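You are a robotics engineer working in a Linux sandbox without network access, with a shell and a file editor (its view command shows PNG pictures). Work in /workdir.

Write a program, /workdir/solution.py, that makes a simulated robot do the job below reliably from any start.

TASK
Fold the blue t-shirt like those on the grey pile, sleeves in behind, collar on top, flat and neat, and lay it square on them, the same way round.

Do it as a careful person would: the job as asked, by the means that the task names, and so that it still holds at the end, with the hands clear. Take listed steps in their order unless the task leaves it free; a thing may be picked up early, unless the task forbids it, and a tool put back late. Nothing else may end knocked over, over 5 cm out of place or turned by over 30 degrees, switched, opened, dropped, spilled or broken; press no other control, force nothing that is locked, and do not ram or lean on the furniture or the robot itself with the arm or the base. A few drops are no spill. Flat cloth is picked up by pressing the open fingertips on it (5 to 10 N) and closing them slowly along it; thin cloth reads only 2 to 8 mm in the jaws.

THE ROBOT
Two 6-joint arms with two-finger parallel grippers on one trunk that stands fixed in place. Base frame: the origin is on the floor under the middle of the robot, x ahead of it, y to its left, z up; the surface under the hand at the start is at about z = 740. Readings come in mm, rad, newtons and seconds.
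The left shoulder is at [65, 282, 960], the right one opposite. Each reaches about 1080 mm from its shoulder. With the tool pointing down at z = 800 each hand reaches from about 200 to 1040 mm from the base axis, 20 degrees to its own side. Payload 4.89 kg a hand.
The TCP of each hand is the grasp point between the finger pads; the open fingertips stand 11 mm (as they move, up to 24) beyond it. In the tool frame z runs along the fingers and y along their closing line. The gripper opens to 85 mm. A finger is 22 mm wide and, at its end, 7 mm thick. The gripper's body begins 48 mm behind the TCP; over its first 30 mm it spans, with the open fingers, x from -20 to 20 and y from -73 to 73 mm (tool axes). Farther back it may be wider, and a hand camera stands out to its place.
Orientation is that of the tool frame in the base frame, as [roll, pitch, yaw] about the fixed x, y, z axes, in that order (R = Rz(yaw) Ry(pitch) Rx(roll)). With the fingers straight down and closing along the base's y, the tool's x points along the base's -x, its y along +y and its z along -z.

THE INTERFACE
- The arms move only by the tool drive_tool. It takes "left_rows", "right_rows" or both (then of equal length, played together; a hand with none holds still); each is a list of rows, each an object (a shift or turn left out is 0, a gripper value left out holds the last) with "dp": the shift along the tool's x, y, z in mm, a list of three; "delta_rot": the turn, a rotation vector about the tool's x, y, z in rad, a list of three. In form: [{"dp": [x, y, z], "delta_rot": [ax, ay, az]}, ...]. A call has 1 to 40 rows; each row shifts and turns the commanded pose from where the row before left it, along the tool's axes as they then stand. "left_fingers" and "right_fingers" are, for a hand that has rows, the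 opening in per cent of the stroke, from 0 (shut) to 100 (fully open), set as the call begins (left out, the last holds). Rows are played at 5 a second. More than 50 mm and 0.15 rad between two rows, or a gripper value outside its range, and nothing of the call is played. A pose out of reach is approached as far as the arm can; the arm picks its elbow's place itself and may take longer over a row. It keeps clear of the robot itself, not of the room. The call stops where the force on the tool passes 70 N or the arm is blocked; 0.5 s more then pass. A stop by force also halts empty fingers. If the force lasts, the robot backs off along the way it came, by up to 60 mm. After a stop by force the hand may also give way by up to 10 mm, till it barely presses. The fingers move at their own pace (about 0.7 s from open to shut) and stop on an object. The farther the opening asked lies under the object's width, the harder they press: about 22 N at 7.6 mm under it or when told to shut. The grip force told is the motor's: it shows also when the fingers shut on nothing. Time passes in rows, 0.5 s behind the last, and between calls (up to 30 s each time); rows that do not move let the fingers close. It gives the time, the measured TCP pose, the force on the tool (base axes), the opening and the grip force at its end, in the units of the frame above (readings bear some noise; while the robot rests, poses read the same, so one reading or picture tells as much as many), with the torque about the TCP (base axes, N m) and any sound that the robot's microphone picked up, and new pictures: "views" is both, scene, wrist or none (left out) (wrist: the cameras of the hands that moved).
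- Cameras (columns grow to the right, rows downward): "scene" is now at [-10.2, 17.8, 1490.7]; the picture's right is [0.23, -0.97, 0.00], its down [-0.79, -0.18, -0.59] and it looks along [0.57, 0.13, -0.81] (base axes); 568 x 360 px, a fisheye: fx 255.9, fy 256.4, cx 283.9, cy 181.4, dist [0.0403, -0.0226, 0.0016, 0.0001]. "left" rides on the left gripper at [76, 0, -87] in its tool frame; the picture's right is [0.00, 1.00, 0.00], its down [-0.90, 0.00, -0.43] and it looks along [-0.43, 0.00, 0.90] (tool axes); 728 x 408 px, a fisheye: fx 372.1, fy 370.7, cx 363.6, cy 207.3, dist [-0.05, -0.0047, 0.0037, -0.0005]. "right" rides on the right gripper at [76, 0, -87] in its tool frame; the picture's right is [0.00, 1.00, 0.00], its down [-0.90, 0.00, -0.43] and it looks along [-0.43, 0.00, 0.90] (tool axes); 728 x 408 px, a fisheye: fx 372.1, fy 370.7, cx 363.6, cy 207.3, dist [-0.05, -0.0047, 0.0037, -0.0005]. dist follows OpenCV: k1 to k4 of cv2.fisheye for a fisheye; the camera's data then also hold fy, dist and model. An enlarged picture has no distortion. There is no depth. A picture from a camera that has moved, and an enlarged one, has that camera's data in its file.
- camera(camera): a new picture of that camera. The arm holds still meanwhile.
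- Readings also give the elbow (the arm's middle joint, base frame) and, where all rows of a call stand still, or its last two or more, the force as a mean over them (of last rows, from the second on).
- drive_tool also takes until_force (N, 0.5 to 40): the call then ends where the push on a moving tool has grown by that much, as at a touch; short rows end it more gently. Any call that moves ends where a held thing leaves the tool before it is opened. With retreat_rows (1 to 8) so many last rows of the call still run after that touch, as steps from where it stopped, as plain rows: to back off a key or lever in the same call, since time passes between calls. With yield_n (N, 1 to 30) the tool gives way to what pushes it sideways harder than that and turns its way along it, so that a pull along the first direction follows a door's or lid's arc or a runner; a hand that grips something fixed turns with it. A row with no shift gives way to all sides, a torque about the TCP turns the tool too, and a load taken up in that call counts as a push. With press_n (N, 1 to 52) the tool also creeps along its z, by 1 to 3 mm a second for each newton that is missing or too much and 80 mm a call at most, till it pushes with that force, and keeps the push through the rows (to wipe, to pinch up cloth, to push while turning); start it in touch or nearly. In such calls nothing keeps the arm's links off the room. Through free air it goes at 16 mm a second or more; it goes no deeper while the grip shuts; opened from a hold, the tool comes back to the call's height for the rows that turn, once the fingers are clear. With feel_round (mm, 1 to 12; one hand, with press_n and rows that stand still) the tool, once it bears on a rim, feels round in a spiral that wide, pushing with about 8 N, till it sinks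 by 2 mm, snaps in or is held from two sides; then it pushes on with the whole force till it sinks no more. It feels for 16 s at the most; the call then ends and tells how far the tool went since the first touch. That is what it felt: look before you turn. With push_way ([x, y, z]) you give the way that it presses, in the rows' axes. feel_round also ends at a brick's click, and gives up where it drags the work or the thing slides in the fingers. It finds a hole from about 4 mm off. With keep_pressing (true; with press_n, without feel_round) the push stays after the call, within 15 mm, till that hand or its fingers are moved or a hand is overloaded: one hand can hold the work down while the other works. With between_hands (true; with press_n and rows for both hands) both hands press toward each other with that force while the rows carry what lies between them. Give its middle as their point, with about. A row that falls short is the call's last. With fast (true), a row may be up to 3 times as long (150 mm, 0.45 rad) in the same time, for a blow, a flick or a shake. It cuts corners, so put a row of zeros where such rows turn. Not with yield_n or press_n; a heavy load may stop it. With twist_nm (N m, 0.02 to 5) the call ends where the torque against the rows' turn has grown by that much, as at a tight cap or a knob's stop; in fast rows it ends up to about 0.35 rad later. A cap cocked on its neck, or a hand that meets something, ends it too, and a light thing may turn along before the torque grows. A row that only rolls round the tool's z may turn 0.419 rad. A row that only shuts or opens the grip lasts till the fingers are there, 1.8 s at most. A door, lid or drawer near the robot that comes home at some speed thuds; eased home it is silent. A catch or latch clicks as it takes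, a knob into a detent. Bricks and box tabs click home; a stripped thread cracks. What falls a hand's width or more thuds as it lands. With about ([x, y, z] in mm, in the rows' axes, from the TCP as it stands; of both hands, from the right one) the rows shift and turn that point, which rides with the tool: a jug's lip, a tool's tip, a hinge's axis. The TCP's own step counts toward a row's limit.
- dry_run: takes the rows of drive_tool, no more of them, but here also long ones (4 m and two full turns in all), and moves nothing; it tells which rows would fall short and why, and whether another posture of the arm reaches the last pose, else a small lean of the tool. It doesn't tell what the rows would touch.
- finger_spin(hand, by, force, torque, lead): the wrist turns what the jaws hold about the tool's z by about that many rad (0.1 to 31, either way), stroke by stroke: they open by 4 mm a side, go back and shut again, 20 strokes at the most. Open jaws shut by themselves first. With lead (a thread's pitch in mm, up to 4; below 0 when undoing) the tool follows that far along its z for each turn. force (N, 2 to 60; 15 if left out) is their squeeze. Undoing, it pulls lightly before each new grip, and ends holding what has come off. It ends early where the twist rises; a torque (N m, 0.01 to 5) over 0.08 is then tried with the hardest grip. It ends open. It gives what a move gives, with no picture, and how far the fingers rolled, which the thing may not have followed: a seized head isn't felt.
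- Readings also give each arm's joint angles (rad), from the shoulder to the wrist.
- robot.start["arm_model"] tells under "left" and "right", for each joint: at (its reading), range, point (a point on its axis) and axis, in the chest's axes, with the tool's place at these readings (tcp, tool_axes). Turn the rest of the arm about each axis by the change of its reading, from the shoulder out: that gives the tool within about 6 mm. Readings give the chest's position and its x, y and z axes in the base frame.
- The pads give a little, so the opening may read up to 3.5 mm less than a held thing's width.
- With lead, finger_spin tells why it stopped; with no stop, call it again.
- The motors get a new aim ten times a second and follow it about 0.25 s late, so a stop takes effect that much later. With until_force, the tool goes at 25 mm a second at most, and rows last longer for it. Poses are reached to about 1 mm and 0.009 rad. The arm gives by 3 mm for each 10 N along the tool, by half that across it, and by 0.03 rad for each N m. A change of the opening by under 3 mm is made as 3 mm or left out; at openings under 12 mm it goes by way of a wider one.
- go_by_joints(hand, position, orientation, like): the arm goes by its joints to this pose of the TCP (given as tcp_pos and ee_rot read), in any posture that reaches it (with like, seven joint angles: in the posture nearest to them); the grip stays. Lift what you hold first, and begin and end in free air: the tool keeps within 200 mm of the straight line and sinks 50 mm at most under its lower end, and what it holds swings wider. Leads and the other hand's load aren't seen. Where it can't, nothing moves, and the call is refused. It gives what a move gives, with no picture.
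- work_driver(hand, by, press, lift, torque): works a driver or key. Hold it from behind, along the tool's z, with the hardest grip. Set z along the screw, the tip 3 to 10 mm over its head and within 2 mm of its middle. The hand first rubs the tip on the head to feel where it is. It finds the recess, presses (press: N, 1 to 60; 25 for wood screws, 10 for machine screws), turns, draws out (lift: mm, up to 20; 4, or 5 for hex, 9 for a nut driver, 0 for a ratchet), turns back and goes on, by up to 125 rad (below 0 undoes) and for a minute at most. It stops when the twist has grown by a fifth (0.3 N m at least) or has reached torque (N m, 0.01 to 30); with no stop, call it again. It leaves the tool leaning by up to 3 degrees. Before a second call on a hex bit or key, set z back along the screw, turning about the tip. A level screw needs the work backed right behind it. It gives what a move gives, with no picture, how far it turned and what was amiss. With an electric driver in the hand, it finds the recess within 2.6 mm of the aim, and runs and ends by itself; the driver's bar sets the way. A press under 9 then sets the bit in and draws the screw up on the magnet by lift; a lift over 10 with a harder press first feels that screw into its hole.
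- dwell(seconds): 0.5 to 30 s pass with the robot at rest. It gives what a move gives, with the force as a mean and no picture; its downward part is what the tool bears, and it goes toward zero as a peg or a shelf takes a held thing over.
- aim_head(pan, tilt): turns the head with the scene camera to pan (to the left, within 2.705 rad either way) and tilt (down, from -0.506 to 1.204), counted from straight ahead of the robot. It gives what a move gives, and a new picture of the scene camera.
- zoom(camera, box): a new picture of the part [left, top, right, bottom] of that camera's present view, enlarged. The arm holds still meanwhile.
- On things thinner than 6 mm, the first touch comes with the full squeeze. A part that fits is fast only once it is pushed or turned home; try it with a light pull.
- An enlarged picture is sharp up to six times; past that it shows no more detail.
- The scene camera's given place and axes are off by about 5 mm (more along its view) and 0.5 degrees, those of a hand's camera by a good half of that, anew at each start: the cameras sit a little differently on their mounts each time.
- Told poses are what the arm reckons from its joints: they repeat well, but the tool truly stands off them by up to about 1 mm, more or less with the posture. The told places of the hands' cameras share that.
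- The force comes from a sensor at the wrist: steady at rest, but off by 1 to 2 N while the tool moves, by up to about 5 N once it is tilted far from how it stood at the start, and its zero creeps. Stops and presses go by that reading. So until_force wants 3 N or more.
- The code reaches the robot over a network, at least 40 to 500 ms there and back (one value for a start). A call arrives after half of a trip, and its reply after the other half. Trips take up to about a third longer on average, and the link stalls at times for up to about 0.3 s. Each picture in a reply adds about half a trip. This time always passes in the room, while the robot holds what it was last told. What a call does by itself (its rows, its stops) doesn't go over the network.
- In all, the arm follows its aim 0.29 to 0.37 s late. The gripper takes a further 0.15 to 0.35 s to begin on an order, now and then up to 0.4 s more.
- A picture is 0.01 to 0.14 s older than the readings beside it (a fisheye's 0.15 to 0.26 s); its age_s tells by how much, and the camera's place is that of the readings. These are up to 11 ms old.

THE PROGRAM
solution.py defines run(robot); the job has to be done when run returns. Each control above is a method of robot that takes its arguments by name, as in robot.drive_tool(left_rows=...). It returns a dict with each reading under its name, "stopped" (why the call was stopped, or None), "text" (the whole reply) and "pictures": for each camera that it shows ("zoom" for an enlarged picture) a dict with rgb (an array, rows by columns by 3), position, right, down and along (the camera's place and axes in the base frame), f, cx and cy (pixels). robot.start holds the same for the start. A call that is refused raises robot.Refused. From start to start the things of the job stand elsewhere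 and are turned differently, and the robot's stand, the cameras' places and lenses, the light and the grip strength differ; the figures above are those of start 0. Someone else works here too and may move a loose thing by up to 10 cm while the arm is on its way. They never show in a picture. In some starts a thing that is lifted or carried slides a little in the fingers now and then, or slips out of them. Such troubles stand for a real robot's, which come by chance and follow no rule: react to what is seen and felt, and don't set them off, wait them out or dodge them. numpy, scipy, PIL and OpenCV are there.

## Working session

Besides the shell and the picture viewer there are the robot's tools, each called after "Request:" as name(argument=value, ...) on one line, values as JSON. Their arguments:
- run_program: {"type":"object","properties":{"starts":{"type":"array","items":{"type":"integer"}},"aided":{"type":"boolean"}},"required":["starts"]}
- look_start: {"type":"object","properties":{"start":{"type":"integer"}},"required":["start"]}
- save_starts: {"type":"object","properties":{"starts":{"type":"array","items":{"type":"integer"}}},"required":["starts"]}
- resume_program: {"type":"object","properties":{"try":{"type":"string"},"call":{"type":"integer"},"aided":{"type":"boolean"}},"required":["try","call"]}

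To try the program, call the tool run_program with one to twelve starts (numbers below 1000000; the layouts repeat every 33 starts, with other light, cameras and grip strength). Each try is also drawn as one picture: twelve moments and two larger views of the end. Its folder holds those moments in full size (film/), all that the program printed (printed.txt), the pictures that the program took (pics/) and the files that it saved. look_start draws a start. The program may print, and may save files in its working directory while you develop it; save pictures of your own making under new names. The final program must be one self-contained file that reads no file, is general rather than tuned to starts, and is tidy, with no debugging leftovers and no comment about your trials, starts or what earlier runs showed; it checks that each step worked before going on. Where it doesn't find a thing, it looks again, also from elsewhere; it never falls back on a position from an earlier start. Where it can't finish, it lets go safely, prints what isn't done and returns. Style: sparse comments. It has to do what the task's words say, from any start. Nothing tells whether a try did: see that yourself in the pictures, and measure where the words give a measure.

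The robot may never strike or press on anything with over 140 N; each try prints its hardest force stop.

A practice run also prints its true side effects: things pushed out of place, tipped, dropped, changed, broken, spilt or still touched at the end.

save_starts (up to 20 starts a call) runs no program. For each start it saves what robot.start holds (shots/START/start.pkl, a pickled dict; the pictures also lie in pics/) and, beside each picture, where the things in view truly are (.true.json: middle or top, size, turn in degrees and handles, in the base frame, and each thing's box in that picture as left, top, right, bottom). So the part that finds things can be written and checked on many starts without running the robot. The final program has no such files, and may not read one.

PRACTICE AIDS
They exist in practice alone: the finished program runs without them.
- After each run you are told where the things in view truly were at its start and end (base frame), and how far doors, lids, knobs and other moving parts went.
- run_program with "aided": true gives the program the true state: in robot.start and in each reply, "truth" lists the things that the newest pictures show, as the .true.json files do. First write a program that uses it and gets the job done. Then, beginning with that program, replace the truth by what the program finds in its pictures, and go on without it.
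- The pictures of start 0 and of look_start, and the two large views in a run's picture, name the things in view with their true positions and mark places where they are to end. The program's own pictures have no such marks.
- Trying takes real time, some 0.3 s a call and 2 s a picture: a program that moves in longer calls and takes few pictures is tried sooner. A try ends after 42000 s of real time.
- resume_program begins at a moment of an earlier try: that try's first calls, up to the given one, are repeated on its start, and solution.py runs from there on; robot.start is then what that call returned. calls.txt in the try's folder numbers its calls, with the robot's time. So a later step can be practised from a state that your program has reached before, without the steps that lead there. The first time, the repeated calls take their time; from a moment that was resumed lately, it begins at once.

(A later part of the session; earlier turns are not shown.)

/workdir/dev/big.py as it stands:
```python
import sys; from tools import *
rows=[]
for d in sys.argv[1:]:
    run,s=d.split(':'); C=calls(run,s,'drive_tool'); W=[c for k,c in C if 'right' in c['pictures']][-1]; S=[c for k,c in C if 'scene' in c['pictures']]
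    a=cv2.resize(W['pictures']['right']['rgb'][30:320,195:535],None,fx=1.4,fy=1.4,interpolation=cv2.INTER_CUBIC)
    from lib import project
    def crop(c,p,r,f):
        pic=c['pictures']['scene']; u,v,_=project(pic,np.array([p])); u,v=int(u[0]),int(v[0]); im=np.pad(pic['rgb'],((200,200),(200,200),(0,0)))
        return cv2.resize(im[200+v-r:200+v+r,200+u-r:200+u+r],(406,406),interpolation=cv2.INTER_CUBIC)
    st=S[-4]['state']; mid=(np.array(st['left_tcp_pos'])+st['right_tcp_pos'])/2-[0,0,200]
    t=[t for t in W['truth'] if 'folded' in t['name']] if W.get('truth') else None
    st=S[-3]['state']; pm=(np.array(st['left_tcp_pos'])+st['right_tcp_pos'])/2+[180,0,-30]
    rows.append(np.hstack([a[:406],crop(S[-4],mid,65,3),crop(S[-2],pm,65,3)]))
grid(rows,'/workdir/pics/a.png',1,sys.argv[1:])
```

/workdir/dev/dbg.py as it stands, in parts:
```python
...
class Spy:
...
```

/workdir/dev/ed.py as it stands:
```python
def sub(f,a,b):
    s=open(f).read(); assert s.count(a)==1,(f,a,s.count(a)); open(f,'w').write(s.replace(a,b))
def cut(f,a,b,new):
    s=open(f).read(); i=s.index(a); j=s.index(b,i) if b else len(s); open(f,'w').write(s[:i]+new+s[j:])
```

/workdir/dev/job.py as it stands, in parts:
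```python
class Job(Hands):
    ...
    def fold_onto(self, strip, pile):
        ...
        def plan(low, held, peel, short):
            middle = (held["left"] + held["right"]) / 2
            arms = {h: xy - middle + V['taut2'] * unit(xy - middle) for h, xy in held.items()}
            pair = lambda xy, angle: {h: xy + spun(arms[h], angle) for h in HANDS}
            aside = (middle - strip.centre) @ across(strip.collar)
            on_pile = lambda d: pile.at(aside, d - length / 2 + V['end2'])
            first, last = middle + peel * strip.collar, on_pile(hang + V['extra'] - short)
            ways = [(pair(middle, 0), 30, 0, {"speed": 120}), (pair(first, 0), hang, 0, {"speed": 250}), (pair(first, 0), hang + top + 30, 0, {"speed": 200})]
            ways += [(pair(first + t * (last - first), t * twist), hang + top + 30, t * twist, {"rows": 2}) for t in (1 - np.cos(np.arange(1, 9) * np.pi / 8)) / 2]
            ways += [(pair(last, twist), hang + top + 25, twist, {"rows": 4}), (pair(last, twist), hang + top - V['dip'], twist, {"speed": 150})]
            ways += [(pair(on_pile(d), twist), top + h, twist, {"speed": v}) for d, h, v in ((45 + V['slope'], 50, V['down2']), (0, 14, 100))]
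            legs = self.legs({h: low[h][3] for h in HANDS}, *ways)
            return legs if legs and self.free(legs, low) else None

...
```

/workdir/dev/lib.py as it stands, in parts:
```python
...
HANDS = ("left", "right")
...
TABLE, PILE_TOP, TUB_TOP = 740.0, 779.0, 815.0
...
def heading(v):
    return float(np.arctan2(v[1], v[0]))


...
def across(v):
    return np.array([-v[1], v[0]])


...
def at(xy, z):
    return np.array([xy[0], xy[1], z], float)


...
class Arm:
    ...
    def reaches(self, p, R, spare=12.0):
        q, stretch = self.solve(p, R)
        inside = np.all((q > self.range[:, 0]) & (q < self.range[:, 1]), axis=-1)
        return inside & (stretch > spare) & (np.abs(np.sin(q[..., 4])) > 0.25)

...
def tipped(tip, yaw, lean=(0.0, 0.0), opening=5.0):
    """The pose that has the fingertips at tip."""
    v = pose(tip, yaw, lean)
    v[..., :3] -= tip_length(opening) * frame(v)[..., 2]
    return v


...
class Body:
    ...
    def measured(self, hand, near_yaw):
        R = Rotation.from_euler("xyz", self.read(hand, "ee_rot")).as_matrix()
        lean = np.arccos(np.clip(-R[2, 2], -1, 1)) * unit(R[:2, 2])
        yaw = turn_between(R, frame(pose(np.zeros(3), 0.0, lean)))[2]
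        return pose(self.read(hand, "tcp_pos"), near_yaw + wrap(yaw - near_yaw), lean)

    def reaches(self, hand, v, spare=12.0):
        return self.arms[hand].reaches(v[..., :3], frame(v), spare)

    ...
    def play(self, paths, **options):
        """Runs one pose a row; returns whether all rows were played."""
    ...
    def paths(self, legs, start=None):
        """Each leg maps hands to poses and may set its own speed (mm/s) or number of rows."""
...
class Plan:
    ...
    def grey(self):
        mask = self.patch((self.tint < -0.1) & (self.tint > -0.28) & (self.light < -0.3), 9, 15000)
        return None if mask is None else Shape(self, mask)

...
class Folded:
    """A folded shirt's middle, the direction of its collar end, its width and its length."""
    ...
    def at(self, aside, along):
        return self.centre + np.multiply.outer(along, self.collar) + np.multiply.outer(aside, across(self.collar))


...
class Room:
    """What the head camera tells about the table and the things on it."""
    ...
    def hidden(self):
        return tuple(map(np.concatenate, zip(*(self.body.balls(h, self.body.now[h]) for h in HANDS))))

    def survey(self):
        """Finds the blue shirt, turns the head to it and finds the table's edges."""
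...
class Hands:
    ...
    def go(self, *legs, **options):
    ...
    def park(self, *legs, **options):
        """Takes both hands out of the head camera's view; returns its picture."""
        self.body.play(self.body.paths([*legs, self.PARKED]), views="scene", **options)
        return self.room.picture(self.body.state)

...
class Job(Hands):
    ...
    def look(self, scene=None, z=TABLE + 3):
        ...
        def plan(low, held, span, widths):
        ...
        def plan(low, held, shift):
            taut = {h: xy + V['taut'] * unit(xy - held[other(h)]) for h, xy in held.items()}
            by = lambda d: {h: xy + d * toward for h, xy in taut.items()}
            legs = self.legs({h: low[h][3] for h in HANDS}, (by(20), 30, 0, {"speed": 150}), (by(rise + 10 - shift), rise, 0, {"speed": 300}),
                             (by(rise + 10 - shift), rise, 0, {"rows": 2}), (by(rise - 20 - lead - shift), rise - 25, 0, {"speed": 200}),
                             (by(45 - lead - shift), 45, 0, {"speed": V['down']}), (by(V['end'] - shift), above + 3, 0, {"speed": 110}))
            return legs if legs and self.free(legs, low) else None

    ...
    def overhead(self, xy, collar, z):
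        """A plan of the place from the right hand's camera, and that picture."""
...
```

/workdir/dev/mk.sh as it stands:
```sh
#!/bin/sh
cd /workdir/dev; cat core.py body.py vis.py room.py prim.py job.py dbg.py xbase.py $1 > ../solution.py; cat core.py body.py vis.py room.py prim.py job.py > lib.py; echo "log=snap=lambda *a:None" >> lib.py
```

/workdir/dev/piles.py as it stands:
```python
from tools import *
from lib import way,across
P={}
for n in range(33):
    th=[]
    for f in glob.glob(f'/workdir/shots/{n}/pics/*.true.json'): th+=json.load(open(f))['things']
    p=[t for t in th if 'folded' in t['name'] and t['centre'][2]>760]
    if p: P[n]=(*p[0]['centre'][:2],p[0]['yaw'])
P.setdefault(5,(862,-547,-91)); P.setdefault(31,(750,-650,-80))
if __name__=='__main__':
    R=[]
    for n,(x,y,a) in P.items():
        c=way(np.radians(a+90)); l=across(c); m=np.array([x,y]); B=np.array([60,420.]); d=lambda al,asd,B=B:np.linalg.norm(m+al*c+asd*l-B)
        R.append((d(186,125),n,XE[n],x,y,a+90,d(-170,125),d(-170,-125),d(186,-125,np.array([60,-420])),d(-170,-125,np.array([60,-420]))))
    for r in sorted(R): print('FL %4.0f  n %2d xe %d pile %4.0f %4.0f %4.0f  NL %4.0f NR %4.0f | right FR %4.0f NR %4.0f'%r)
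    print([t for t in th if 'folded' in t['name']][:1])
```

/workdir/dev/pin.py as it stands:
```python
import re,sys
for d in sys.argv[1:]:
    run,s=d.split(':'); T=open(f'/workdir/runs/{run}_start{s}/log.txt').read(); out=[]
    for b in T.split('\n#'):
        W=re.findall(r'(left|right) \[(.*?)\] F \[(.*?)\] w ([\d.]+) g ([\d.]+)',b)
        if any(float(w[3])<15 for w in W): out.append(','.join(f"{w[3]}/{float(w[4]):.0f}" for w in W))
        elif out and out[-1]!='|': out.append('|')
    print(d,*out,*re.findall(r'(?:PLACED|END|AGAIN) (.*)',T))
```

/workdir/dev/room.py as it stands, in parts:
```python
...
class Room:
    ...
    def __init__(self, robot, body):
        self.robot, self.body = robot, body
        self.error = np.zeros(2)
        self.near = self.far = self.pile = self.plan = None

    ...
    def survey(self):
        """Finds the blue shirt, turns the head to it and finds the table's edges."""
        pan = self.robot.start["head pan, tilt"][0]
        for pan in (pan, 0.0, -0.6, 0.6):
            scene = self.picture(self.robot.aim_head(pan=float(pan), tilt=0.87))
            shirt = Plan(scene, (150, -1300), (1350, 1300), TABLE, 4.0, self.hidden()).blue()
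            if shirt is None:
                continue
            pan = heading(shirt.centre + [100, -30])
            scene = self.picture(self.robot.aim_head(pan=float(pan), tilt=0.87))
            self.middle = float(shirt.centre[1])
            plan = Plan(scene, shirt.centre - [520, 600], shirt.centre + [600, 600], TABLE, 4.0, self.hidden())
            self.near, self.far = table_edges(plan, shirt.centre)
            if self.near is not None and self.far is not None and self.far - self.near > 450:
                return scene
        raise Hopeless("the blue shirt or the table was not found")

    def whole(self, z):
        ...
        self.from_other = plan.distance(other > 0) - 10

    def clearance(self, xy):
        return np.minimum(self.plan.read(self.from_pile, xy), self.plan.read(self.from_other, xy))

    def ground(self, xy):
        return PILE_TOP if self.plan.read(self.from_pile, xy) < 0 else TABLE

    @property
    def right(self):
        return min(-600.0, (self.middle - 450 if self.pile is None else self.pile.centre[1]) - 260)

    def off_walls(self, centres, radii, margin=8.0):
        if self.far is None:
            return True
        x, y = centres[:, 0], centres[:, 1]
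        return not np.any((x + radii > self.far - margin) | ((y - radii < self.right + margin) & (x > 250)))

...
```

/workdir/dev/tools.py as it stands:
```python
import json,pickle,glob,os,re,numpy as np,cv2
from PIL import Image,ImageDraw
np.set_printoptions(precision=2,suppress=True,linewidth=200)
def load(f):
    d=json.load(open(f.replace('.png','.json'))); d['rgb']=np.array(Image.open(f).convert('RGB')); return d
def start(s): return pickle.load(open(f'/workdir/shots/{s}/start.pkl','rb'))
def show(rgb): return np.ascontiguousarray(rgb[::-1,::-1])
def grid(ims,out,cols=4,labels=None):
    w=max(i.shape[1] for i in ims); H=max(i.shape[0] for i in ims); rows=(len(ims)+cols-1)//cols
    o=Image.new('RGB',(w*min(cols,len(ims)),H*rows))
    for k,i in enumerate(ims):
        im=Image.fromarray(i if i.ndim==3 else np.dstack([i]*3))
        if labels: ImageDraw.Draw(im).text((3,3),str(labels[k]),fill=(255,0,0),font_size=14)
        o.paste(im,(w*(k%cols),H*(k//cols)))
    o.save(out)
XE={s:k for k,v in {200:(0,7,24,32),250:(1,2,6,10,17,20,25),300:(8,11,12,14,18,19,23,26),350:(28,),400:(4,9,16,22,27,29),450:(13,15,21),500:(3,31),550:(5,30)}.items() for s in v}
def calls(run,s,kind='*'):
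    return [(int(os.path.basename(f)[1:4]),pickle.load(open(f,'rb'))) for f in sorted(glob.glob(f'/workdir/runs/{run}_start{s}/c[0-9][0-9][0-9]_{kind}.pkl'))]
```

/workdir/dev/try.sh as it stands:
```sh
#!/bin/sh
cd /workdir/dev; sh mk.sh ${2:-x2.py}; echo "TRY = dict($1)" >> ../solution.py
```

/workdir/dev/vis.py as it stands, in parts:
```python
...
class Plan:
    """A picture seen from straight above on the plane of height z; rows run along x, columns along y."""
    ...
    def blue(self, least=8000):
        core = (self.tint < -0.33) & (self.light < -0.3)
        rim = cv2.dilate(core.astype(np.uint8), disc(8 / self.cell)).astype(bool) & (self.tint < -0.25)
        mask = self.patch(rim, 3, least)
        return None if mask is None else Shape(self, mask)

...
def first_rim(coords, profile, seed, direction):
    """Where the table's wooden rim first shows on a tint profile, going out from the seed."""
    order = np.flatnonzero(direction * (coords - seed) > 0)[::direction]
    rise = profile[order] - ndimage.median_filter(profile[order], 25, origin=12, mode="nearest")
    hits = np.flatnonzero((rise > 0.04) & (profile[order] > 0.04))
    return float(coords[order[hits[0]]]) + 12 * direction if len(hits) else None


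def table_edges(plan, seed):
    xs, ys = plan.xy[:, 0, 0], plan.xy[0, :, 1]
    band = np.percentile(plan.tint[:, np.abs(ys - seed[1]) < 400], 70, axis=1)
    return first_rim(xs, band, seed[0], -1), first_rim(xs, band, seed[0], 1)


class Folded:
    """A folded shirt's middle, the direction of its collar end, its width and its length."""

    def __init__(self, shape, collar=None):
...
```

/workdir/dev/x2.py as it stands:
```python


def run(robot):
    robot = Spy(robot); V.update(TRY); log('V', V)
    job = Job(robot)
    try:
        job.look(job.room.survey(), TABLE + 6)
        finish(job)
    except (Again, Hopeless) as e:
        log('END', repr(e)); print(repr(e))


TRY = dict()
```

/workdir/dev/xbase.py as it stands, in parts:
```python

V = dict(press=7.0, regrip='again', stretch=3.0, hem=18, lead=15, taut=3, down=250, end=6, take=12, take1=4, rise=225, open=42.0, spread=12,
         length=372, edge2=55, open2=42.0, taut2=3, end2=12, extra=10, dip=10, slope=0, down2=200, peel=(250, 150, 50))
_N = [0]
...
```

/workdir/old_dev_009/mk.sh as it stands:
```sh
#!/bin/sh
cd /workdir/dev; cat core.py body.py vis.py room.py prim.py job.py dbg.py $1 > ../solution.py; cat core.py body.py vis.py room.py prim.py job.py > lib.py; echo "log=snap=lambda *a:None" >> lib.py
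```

View /workdir/pics/a.png

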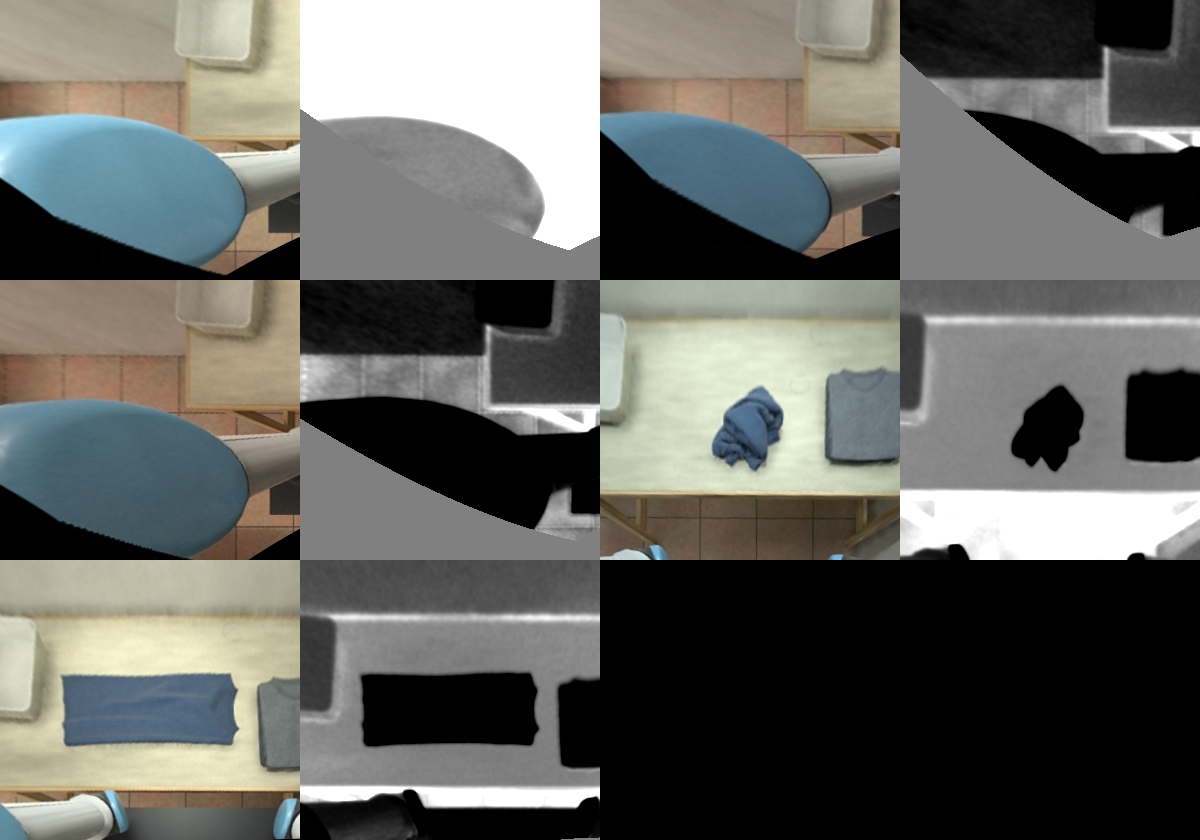

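```bash
cd /workdir/dev; python - <<'E'
from ed import *
sub('vis.py','''def table_edges(plan, seed):
    xs, ys = plan.xy[:, 0, 0], plan.xy[0, :, 1]
    band = np.percentile(plan.tint[:, np.abs(ys - seed[1]) < 400], 70, axis=1)
    return first_rim(xs, band, seed[0], -1), first_rim(xs, band, seed[0], 1)
''','''def table_edges(plan, seed):
    xs, ys = plan.xy[:, 0, 0], plan.xy[0, :, 1]
    band = np.percentile(plan.tint[:, np.abs(ys - seed[1]) < 400], 70, axis=1)
    return first_rim(xs, band, seed[0], -1), first_rim(xs, band, seed[0], 1)


def table_end(plan, seed):
    return first_rim(plan.xy[0, :, 1], np.percentile(plan.tint[15:-22], 70, axis=0), seed, -1)
''')
E
sh mk.sh x2.py; cat > e6.py <<'E'
from tools import *; from lib import *
from piles import P
TC={1:-450,31:-300,5:-100,13:-50,2:50,3:100,24:100,25:150,30:150}
class R: pass
for f in sorted(glob.glob('/workdir/runs/0[01][0-9]_start*/c00[23]_aim_head.pkl')):
    s=int(f.split('start')[1].split('/')[0])
    if f[14:17] not in ('007','008','010','014'): continue
    c=pickle.load(open(f,'rb')); sc=c['pictures']['scene']
    r=R(); r.start=start(s); b=Body(r)
    if 'state' not in c: continue
    b.state=c['state']; b.now={h:b.measured(h,0) for h in HANDS}; room=Room(r,b)
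    sh=Plan(sc,(150,-1300),(1350,1300),TABLE,4.0,room.hidden()).blue()
    if sh is None: print(f,'none'); continue
    p=Plan(sc,sh.centre-[520,600],sh.centre+[600,600],TABLE,4.0,room.hidden())
    n,fa=table_edges(p,sh.centre); e=None
    if n and fa:
        e=table_end(Plan(sc,(n,sh.centre[1]-1150),(fa+30,sh.centre[1]+300),TABLE,4.0,room.hidden()),P[s][1]-150)
    print(f[14:31],sh.centre.round(),n and round(n-XE[s]),fa and round(fa-XE[s]),e and round(e-TC.get(s,0)),round(TC.get(s,0)-800-P[s][1]))
E
python e6.py; python -c "import mujoco; print(mujoco.__version__)"
```

```text
007_start0/c002_a [520.  46.] 8 680 -756 -328
007_start1/c002_a [ 545. -425.] 11 691 -725 -347
007_start10/c002_ [568. -60.] 2 682 -782 -331
007_start2/c002_a [510.  31.] 0 692 -765 -469
007_start3/c002_a [775. 250.] -1 679 -664 -470
007_start4/c002_a [717.  69.] 13 705 -737 -436
007_start5/c002_a [ 803. -149.] -3 669 -787 -353
007_start6/c002_a [559. 145.] 5 689 -665 -424
007_start7/c002_a [412.  14.] 4 688 -752 -386
007_start8/c002_a [568.  99.] 0 676 -743 -373
007_start9/c002_a [687. -39.] 7 683 -761 -495
010_start0/c002_a [521.  48.] 5 681 -758 -328
010_start0/c003_a [519.  45.] 7 675 -757 -328
010_start10/c002_ [570. -60.] 4 688 -786 -331
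010_start10/c003_ [568. -60.] 2 682 -782 -331
010_start12/c002_ [613.  63.] 17 709 -763 -413
010_start12/c003_ [614.  62.] 18 710 -764 -413
010_start13/c002_ [709.  -6.] 7 691 -770 -405
010_start13/c003_ [711.  -7.] 5 693 -771 -405
010_start14/c002_ [508. 177.] 0 680 -645 -438
010_start14/c003_ [509. 177.] 1 681 -645 -438
010_start16/c002_ [687.  58.] -1 679 -752 -409
010_start16/c003_ [686.  55.] 2 678 -755 -409
010_start19/c002_ [581.  42.] -3 681 -776 -412
010_start19/c003_ [580.  43.] -4 680 -775 -412
010_start2/c002_a [511.  31.] 1 693 -765 -469
010_start2/c003_a [511.  31.] 1 693 -765 -469
010_start4/c002_a [714.  70.] 10 698 -736 -436
010_start4/c003_a [719.  69.] 15 707 -741 -436
010_start6/c002_a [559. 144.] 5 693 -666 -424
010_start6/c003_a [558. 145.] 4 688 -661 -424
010_start8/c002_a [569.  95.] 1 677 -747 -373
010_start8/c003_a [568.  99.] 0 676 -743 -373
010_start9/c002_a [688. -39.] 8 684 -761 -495
010_start9/c003_a [691. -40.] 7 687 -766 -495
014_start6/c002_a [573. 199.] 3 687 -663 -424
014_start6/c003_a [574. 197.] 4 688 -665 -424
3.10.0
```

```bash
cd /workdir/dev; python - <<'E'
from ed import *
cut('room.py','''    @property
    def right''','''    def off_walls''','')
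sub('room.py','''self.near = self.far = self.pile''','''self.near = self.far = self.right = self.pile''')
sub('room.py','''self.far - self.near > 450:
''','''self.far - self.near > 450:
                plan = Plan(scene, (self.near, self.middle - 1150), (self.far + 30, self.middle + 300), TABLE, 4.0, self.hidden())
                self.right = table_end(plan, self.middle - 550) or self.middle - 720
''')
sub('room.py','''        if self.far is None:
            return True''','''        if self.right is None:
            return True''')
E
sh try.sh "open2=75., press=10., edge2=65, end2=28, taut2=6"
```

```text
(no output)
```

Request:
resume_program(try="010_start6", call=94, aided=true)

```text
start 6: the program ran to its end; ended at 236 s after 15 calls; force stops 0; side effects: none; picture: runs/019_start6/film.png
truly, at the start (base frame, mm): blue work t-shirt middle [529.0, 138.0, 779.0], its own corners (two of the hem, then the upper outer ends) [[434.0, 231.0, 742.0], [495.0, 175.0, 742.0], [487.0, 82.0, 741.0], [509.0, 282.0, 741.0]], the middle of its top edge [633.0, 77.0, 742.0], 14% lying open; folded work t-shirt middle [510.0, -376.0, 769.0], turned -85.0 degrees; folded work t-shirt middle [525.0, -366.0, 749.0], turned -88.0 degrees
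truly, at the end (base frame, mm): blue work t-shirt middle [492.0, -389.0, 792.0], its own corners (two of the hem, then the upper outer ends) [[644.0, -311.0, 786.0], [619.0, -464.0, 799.0], [578.0, -379.0, 784.0], [564.0, -357.0, 789.0]], the middle of its top edge [681.0, -378.0, 781.0], 30% lying open
off -2 -16 ang -2.4 size 291 368 ext -192 180 -170 137
```

```bash
cd /workdir/dev; rm -f ../pics/a.png; python big.py 019:6; python pin.py 019:6
```

```text
019:6 6.3/19,8.1/26 6.3/19,7.8/25 6.3/18,7.0/23 6.3/18,6.7/22 6.3/18,7.0/23 | off -2 -16 ang -2.4 size 291 368 ext -192 180 -170 137
```

View /workdir/pics/a.png

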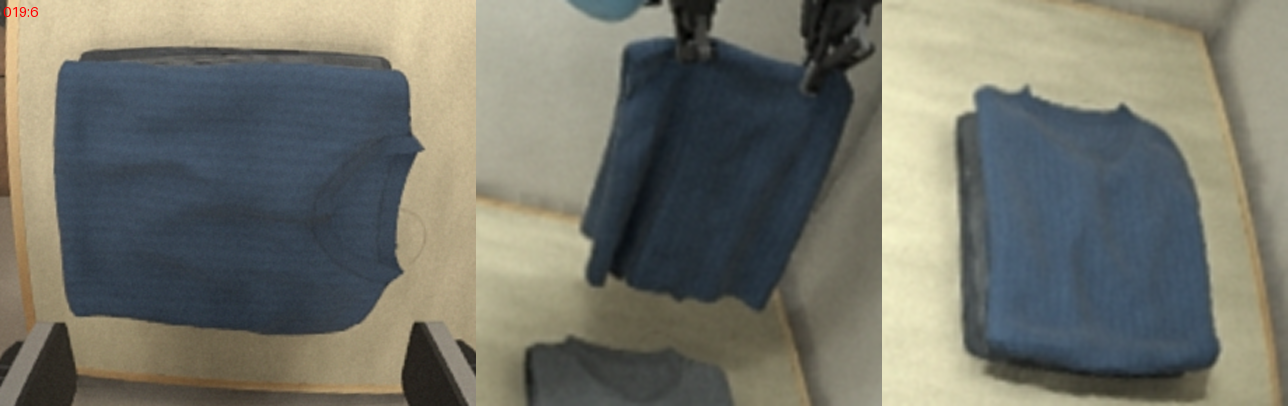

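```bash
cd /workdir/dev; python - <<'E'
from ed import *
sub('job.py','''            aside = (middle - strip.centre) @ across(strip.collar)
''','')
sub('job.py','pile.at(aside, d','pile.at(0, d')
sub('xbase.py','edge2=55, open2=42.0, taut2=3, end2=12','edge2=65, open2=75.0, taut2=6, end2=28')
sub('xbase.py','press=7.0','press=9.0')
E
sh try.sh "edge2=76"; grep "reg\|onto\|STRIP\|PILE" ../runs/019_start6/log.txt
```

```text
V {'press': 10.0, 'regrip': 'again', 'stretch': 3.0, 'hem': 18, 'lead': 15, 'taut': 3, 'down': 250, 'end': 6, 'take': 12, 'take1': 4, 'rise': 225, 'open': 42.0, 'spread': 12, 'length': 372, 'edge2': 65, 'open2': 75.0, 'taut2': 6, 'end2': 28, 'extra': 10, 'dip': 10, 'slope': 0, 'down2': 200, 'peel': (250, 150, 50)}
STRIP [568.15 187.73] [ 0.01 -1.  ] 270 690 18 at call 3
PILE [ 509.18 -371.9 ] [1.   0.07] 276 352
   onto [633.48 215.74] [499.49 213.93] 250 0 0.3 0.2 0.2 0.2 0.6 0.0 0.3 0.0
   reg [ 0.06 -2.36] 135 0.95
   reg [-0.13  3.24] 208 0.86
```

Request:
resume_program(try="010_start6", call=94, aided=true)

```text
start 6: the program ran to its end; ended at 235 s after 15 calls; force stops 0; side effects: none; picture: runs/020_start6/film.png
truly, at the start (base frame, mm): blue work t-shirt middle [529.0, 138.0, 779.0], its own corners (two of the hem, then the upper outer ends) [[434.0, 231.0, 742.0], [495.0, 175.0, 742.0], [487.0, 82.0, 741.0], [509.0, 282.0, 741.0]], the middle of its top edge [633.0, 77.0, 742.0], 14% lying open; folded work t-shirt middle [510.0, -376.0, 769.0], turned -85.0 degrees; folded work t-shirt middle [525.0, -366.0, 749.0], turned -88.0 degrees
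truly, at the end (base frame, mm): blue work t-shirt middle [494.0, -388.0, 792.0], its own corners (two of the hem, then the upper outer ends) [[642.0, -325.0, 793.0], [630.0, -463.0, 789.0], [598.0, -397.0, 793.0], [575.0, -369.0, 787.0]], the middle of its top edge [669.0, -387.0, 785.0], 28% lying open
off -4 -16 ang -4.0 size 274 357 ext -189 171 -160 136
```

```bash
cd /workdir/dev; rm -f ../pics/a.png; python big.py 020:6; python pin.py 020:6
```

```text
020:6 6.3/28,7.0/18 6.3/28,6.7/16 6.3/28,6.7/16 5.9/27,6.3/14 6.3/27,6.3/15 | off -4 -16 ang -4.0 size 274 357 ext -189 171 -160 136
```

View /workdir/pics/a.png

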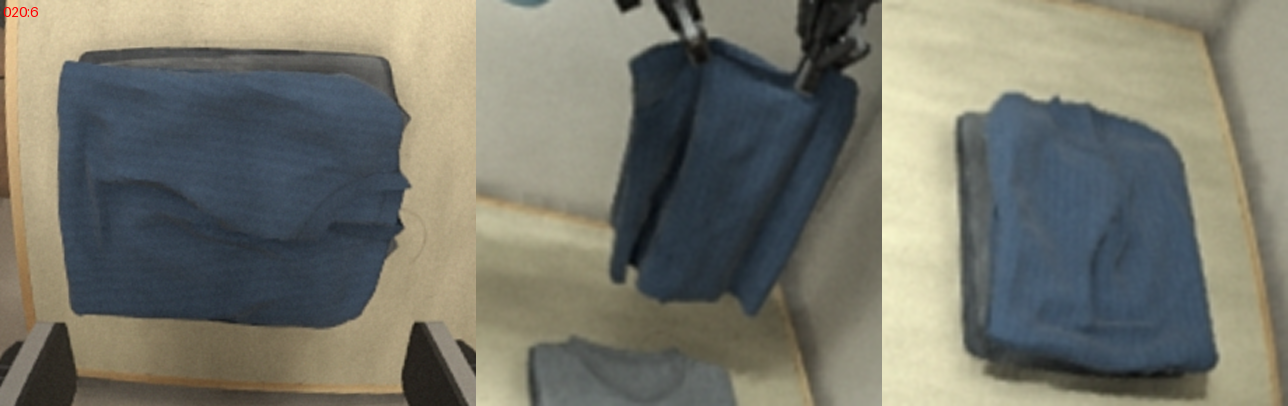

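```bash
cd /workdir/dev; python piles.py | cut -c1-110; cat > x3.py <<'E'


def run(robot):
    robot = Spy(robot); job = Job(robot); b = job.body; room = job.room
    b.play(b.paths([job.PARKED])); job.look(room.survey())
    def see():
        pile = Folded(job.overhead(room.pile.centre, room.pile.collar, PILE_TOP - 7).grey(), room.pile.collar)
        print('PILE', pile.centre, pile.collar, round(pile.width), round(pile.length), [(t['centre'], t['yaw'], t['tilt']) for t in robot.truth if 'folded' in t['name']]); room.pile = pile
        return pile
    def push(pile, side, by):
        yaw = heading(pile.collar) + np.pi / 2
        P = lambda d, z: tipped(at(pile.at(side * (143 + 11 - d), -10), z), yaw, (0, 0), 85)
        print([bool(b.reaches('right', P(d, 746))) for d in (-25, by)], room.right)
        job.go({'right': P(-25, 900)}, {'right': P(-25, 746), 'speed': 200}, right_fingers=100)
        job.go({'right': P(by / 2, 746), 'speed': 80}); print(b.state['right_force'])
        job.go({'right': P(by, 746), 'speed': 80}, views='both'); print(b.state['right_force'])
        job.go({'right': P(by - 15, 746)}, {'right': P(by - 15, 900)})
    push(see(), -1, 140); push(see(), 1, 140); see(); job.park()
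E
sh mk.sh x3.py
```

```text
FL  764  n 24 xe 200 pile  413 -235   -2  NL  557 NR  794 | right FR  537 NR  191
FL  846  n 32 xe 200 pile  534 -312   13  NL  706 NR  953 | right FR  684 NR  340
FL  875  n 25 xe 250 pile  571 -209   -4  NL  604 NR  813 | right FR  692 NR  347
FL  905  n  6 xe 250 pile  510 -376    5  NL  737 NR  980 | right FR  649 NR  307
FL  915  n  2 xe 250 pile  570 -281   -3  NL  665 NR  882 | right FR  689 NR  334
FL  933  n 14 xe 300 pile  569 -362    6  NL  750 NR  989 | right FR  709 NR  363
FL  952  n  7 xe 200 pile  526 -414    3  NL  774 NR 1014 | right FR  667 NR  329
FL  955  n 23 xe 300 pile  594 -332    0  NL  725 NR  950 | right FR  721 NR  366
FL  955  n 22 xe 400 pile  631 -300    2  NL  720 NR  943 | right FR  761 NR  406
FL  961  n 16 xe 400 pile  659 -391   21  NL  853 NR 1101 | right FR  818 NR  507
FL  962  n  8 xe 300 pile  515 -427    1  NL  778 NR 1016 | right FR  656 NR  317
FL  965  n 18 xe 300 pile  568 -343   -6  NL  714 NR  929 | right FR  683 NR  327
FL  982  n 10 xe 250 pile  478 -469   -2  NL  799 NR 1037 | right FR  626 NR  296
FL  984  n 26 xe 300 pile  586 -319  -12  NL  698 NR  891 | right FR  685 NR  334
FL  989  n 19 xe 300 pile  605 -388    3  NL  784 NR 1016 | right FR  742 NR  395
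FL 1000  n 20 xe 250 pile  582 -454    8  NL  844 NR 1087 | right FR  736 NR  413
FL 1003  n 11 xe 300 pile  608 -333  -10  NL  723 NR  920 | right FR  713 NR  359
FL 1009  n 12 xe 300 pile  556 -387  -12  NL  740 NR  944 | right FR  664 NR  308
FL 1015  n  0 xe 200 pile  472 -472  -11  NL  784 NR 1007 | right FR  608 NR  263
FL 1016  n 28 xe 350 pile  640 -497   22  NL  943 NR 1193 | right FR  809 NR  535
FL 1023  n 17 xe 250 pile  573 -441   -2  NL  809 NR 1037 | right FR  711 NR  367
FL 1025  n  3 xe 500 pile  763 -230    2  NL  749 NR  948 | right FR  896 NR  541
FL 1032  n  4 xe 400 pile  663 -364   -1  NL  787 NR 1003 | right FR  790 NR  436
FL 1040  n  9 xe 400 pile  649 -305  -17  NL  723 NR  885 | right FR  733 NR  392
FL 1081  n 15 xe 450 pile  698 -411    1  NL  848 NR 1068 | right FR  834 NR  485
FL 1111  n 29 xe 400 pile  682 -376  -17  NL  799 NR  964 | right FR  774 NR  424
FL 1122  n 27 xe 400 pile  703 -369  -17  NL  807 NR  967 | right FR  794 NR  444
FL 1136  n 13 xe 450 pile  746 -445    2  NL  905 NR 1124 | right FR  888 NR  543
FL 1140  n 30 xe 550 pile  853 -223  -10  NL  812 NR  952 | right FR  955 NR  613
FL 1154  n 21 xe 450 pile  751 -502    8  NL  965 NR 1198 | right FR  911 NR  587
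FL 1250  n 31 xe 500 pile  750 -650   10  NL 1097 NR 1338 | right FR  951 NR  665
FL 1302  n  5 xe 550 pile  862 -547   -1  NL 1052 NR 1258 | right FR 1018 NR  677
FL 1335  n  1 xe 250 pile  514 -903    6  NL 1246 NR 1495 | right FR  878 NR  692
[{'name': 'folded work t-shirt', 'centre': [534.0, -312.0, 769.0], 'size': [286.0, 372.0, 20.0], 'yaw': -77.0,
```

Request:
run_program(starts=[13,29], aided=true)

```text
start 13: the program ran to its end; ended at 34 s after 16 calls; force stops 0; side effects: none; picture: runs/021_start13/film.png
truly, at the start (base frame, mm): blue work t-shirt middle [672.0, -4.0, 779.0], its own corners (two of the hem, then the upper outer ends) [[561.0, 69.0, 742.0], [632.0, 26.0, 742.0], [643.0, -67.0, 741.0], [624.0, 133.0, 741.0]], the middle of its top edge [787.0, -42.0, 742.0], 14% lying open; folded work t-shirt middle [746.0, -445.0, 769.0], turned -88.0 degrees
truly, at the end (base frame, mm): blue work t-shirt middle [672.0, -4.0, 779.0], its own corners (two of the hem, then the upper outer ends) [[561.0, 69.0, 742.0], [632.0, 26.0, 742.0], [643.0, -67.0, 741.0], [624.0, 133.0, 741.0]], the middle of its top edge [787.0, -42.0, 742.0], 14% lying open
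PILE [ 747.21 -441.45] [1.   0.02] 277 353 [([746.0, -445.0, 769.0], -88.0, 0), ([763.0, -439.0, 749.0], -91.0, 0)]
[True, True] -820.377685546875
[0.0, -1.8, 0.0]
[-0.6, -2.7, 1.3]
PILE [ 741.62 -326.3 ] [1.   0.05] 221 355 [([739.0, -300.0, 769.0], -87.0, 0), ([753.0, -300.0, 749.0], -89.0, 0)]
[True, True] -820.377685546875
[0.0, 1.7, 0.1]
[0.2, 2.2, 0.0]
PILE [ 748.22 -456.44] [1.   0.05] 272 352 []

start 29: the program ran to its end; ended at 32 s after 16 calls; force stops 0; side effects: none; picture: runs/021_start29/film.png
truly, at the start (base frame, mm): blue work t-shirt middle [671.0, 56.0, 779.0], its own corners (two of the hem, then the upper outer ends) [[542.0, 86.0, 742.0], [623.0, 70.0, 742.0], [665.0, -13.0, 741.0], [579.0, 168.0, 741.0]], the middle of its top edge [792.0, 59.0, 742.0], 14% lying open; folded work t-shirt middle [682.0, -376.0, 769.0], turned -107.0 degrees; folded work t-shirt middle [696.0, -368.0, 749.0], turned -110.0 degrees
truly, at the end (base frame, mm): blue work t-shirt middle [671.0, 56.0, 779.0], its own corners (two of the hem, then the upper outer ends) [[542.0, 86.0, 742.0], [623.0, 70.0, 742.0], [665.0, -13.0, 741.0], [579.0, 168.0, 741.0]], the middle of its top edge [792.0, 59.0, 742.0], 14% lying open
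PILE [ 682.93 -370.28] [ 0.95 -0.31] 279 355 [([682.0, -376.0, 769.0], -107.0, 0), ([696.0, -368.0, 749.0], -110.0, 0)]
[True, True] -765.943359375
[0.1, -1.5, -0.6]
[0.2, -1.4, -0.9]
PILE [ 717.08 -256.78] [ 0.96 -0.29] 224 356 [([724.0, -236.0, 769.0], -106.0, 0), ([735.0, -236.0, 749.0], -108.0, 0)]
[True, True] -765.943359375
[0.6, 2.1, 0.4]
[0.3, 1.5, -0.1]
PILE [ 678.97 -382.22] [ 0.96 -0.28] 279 353 []
```

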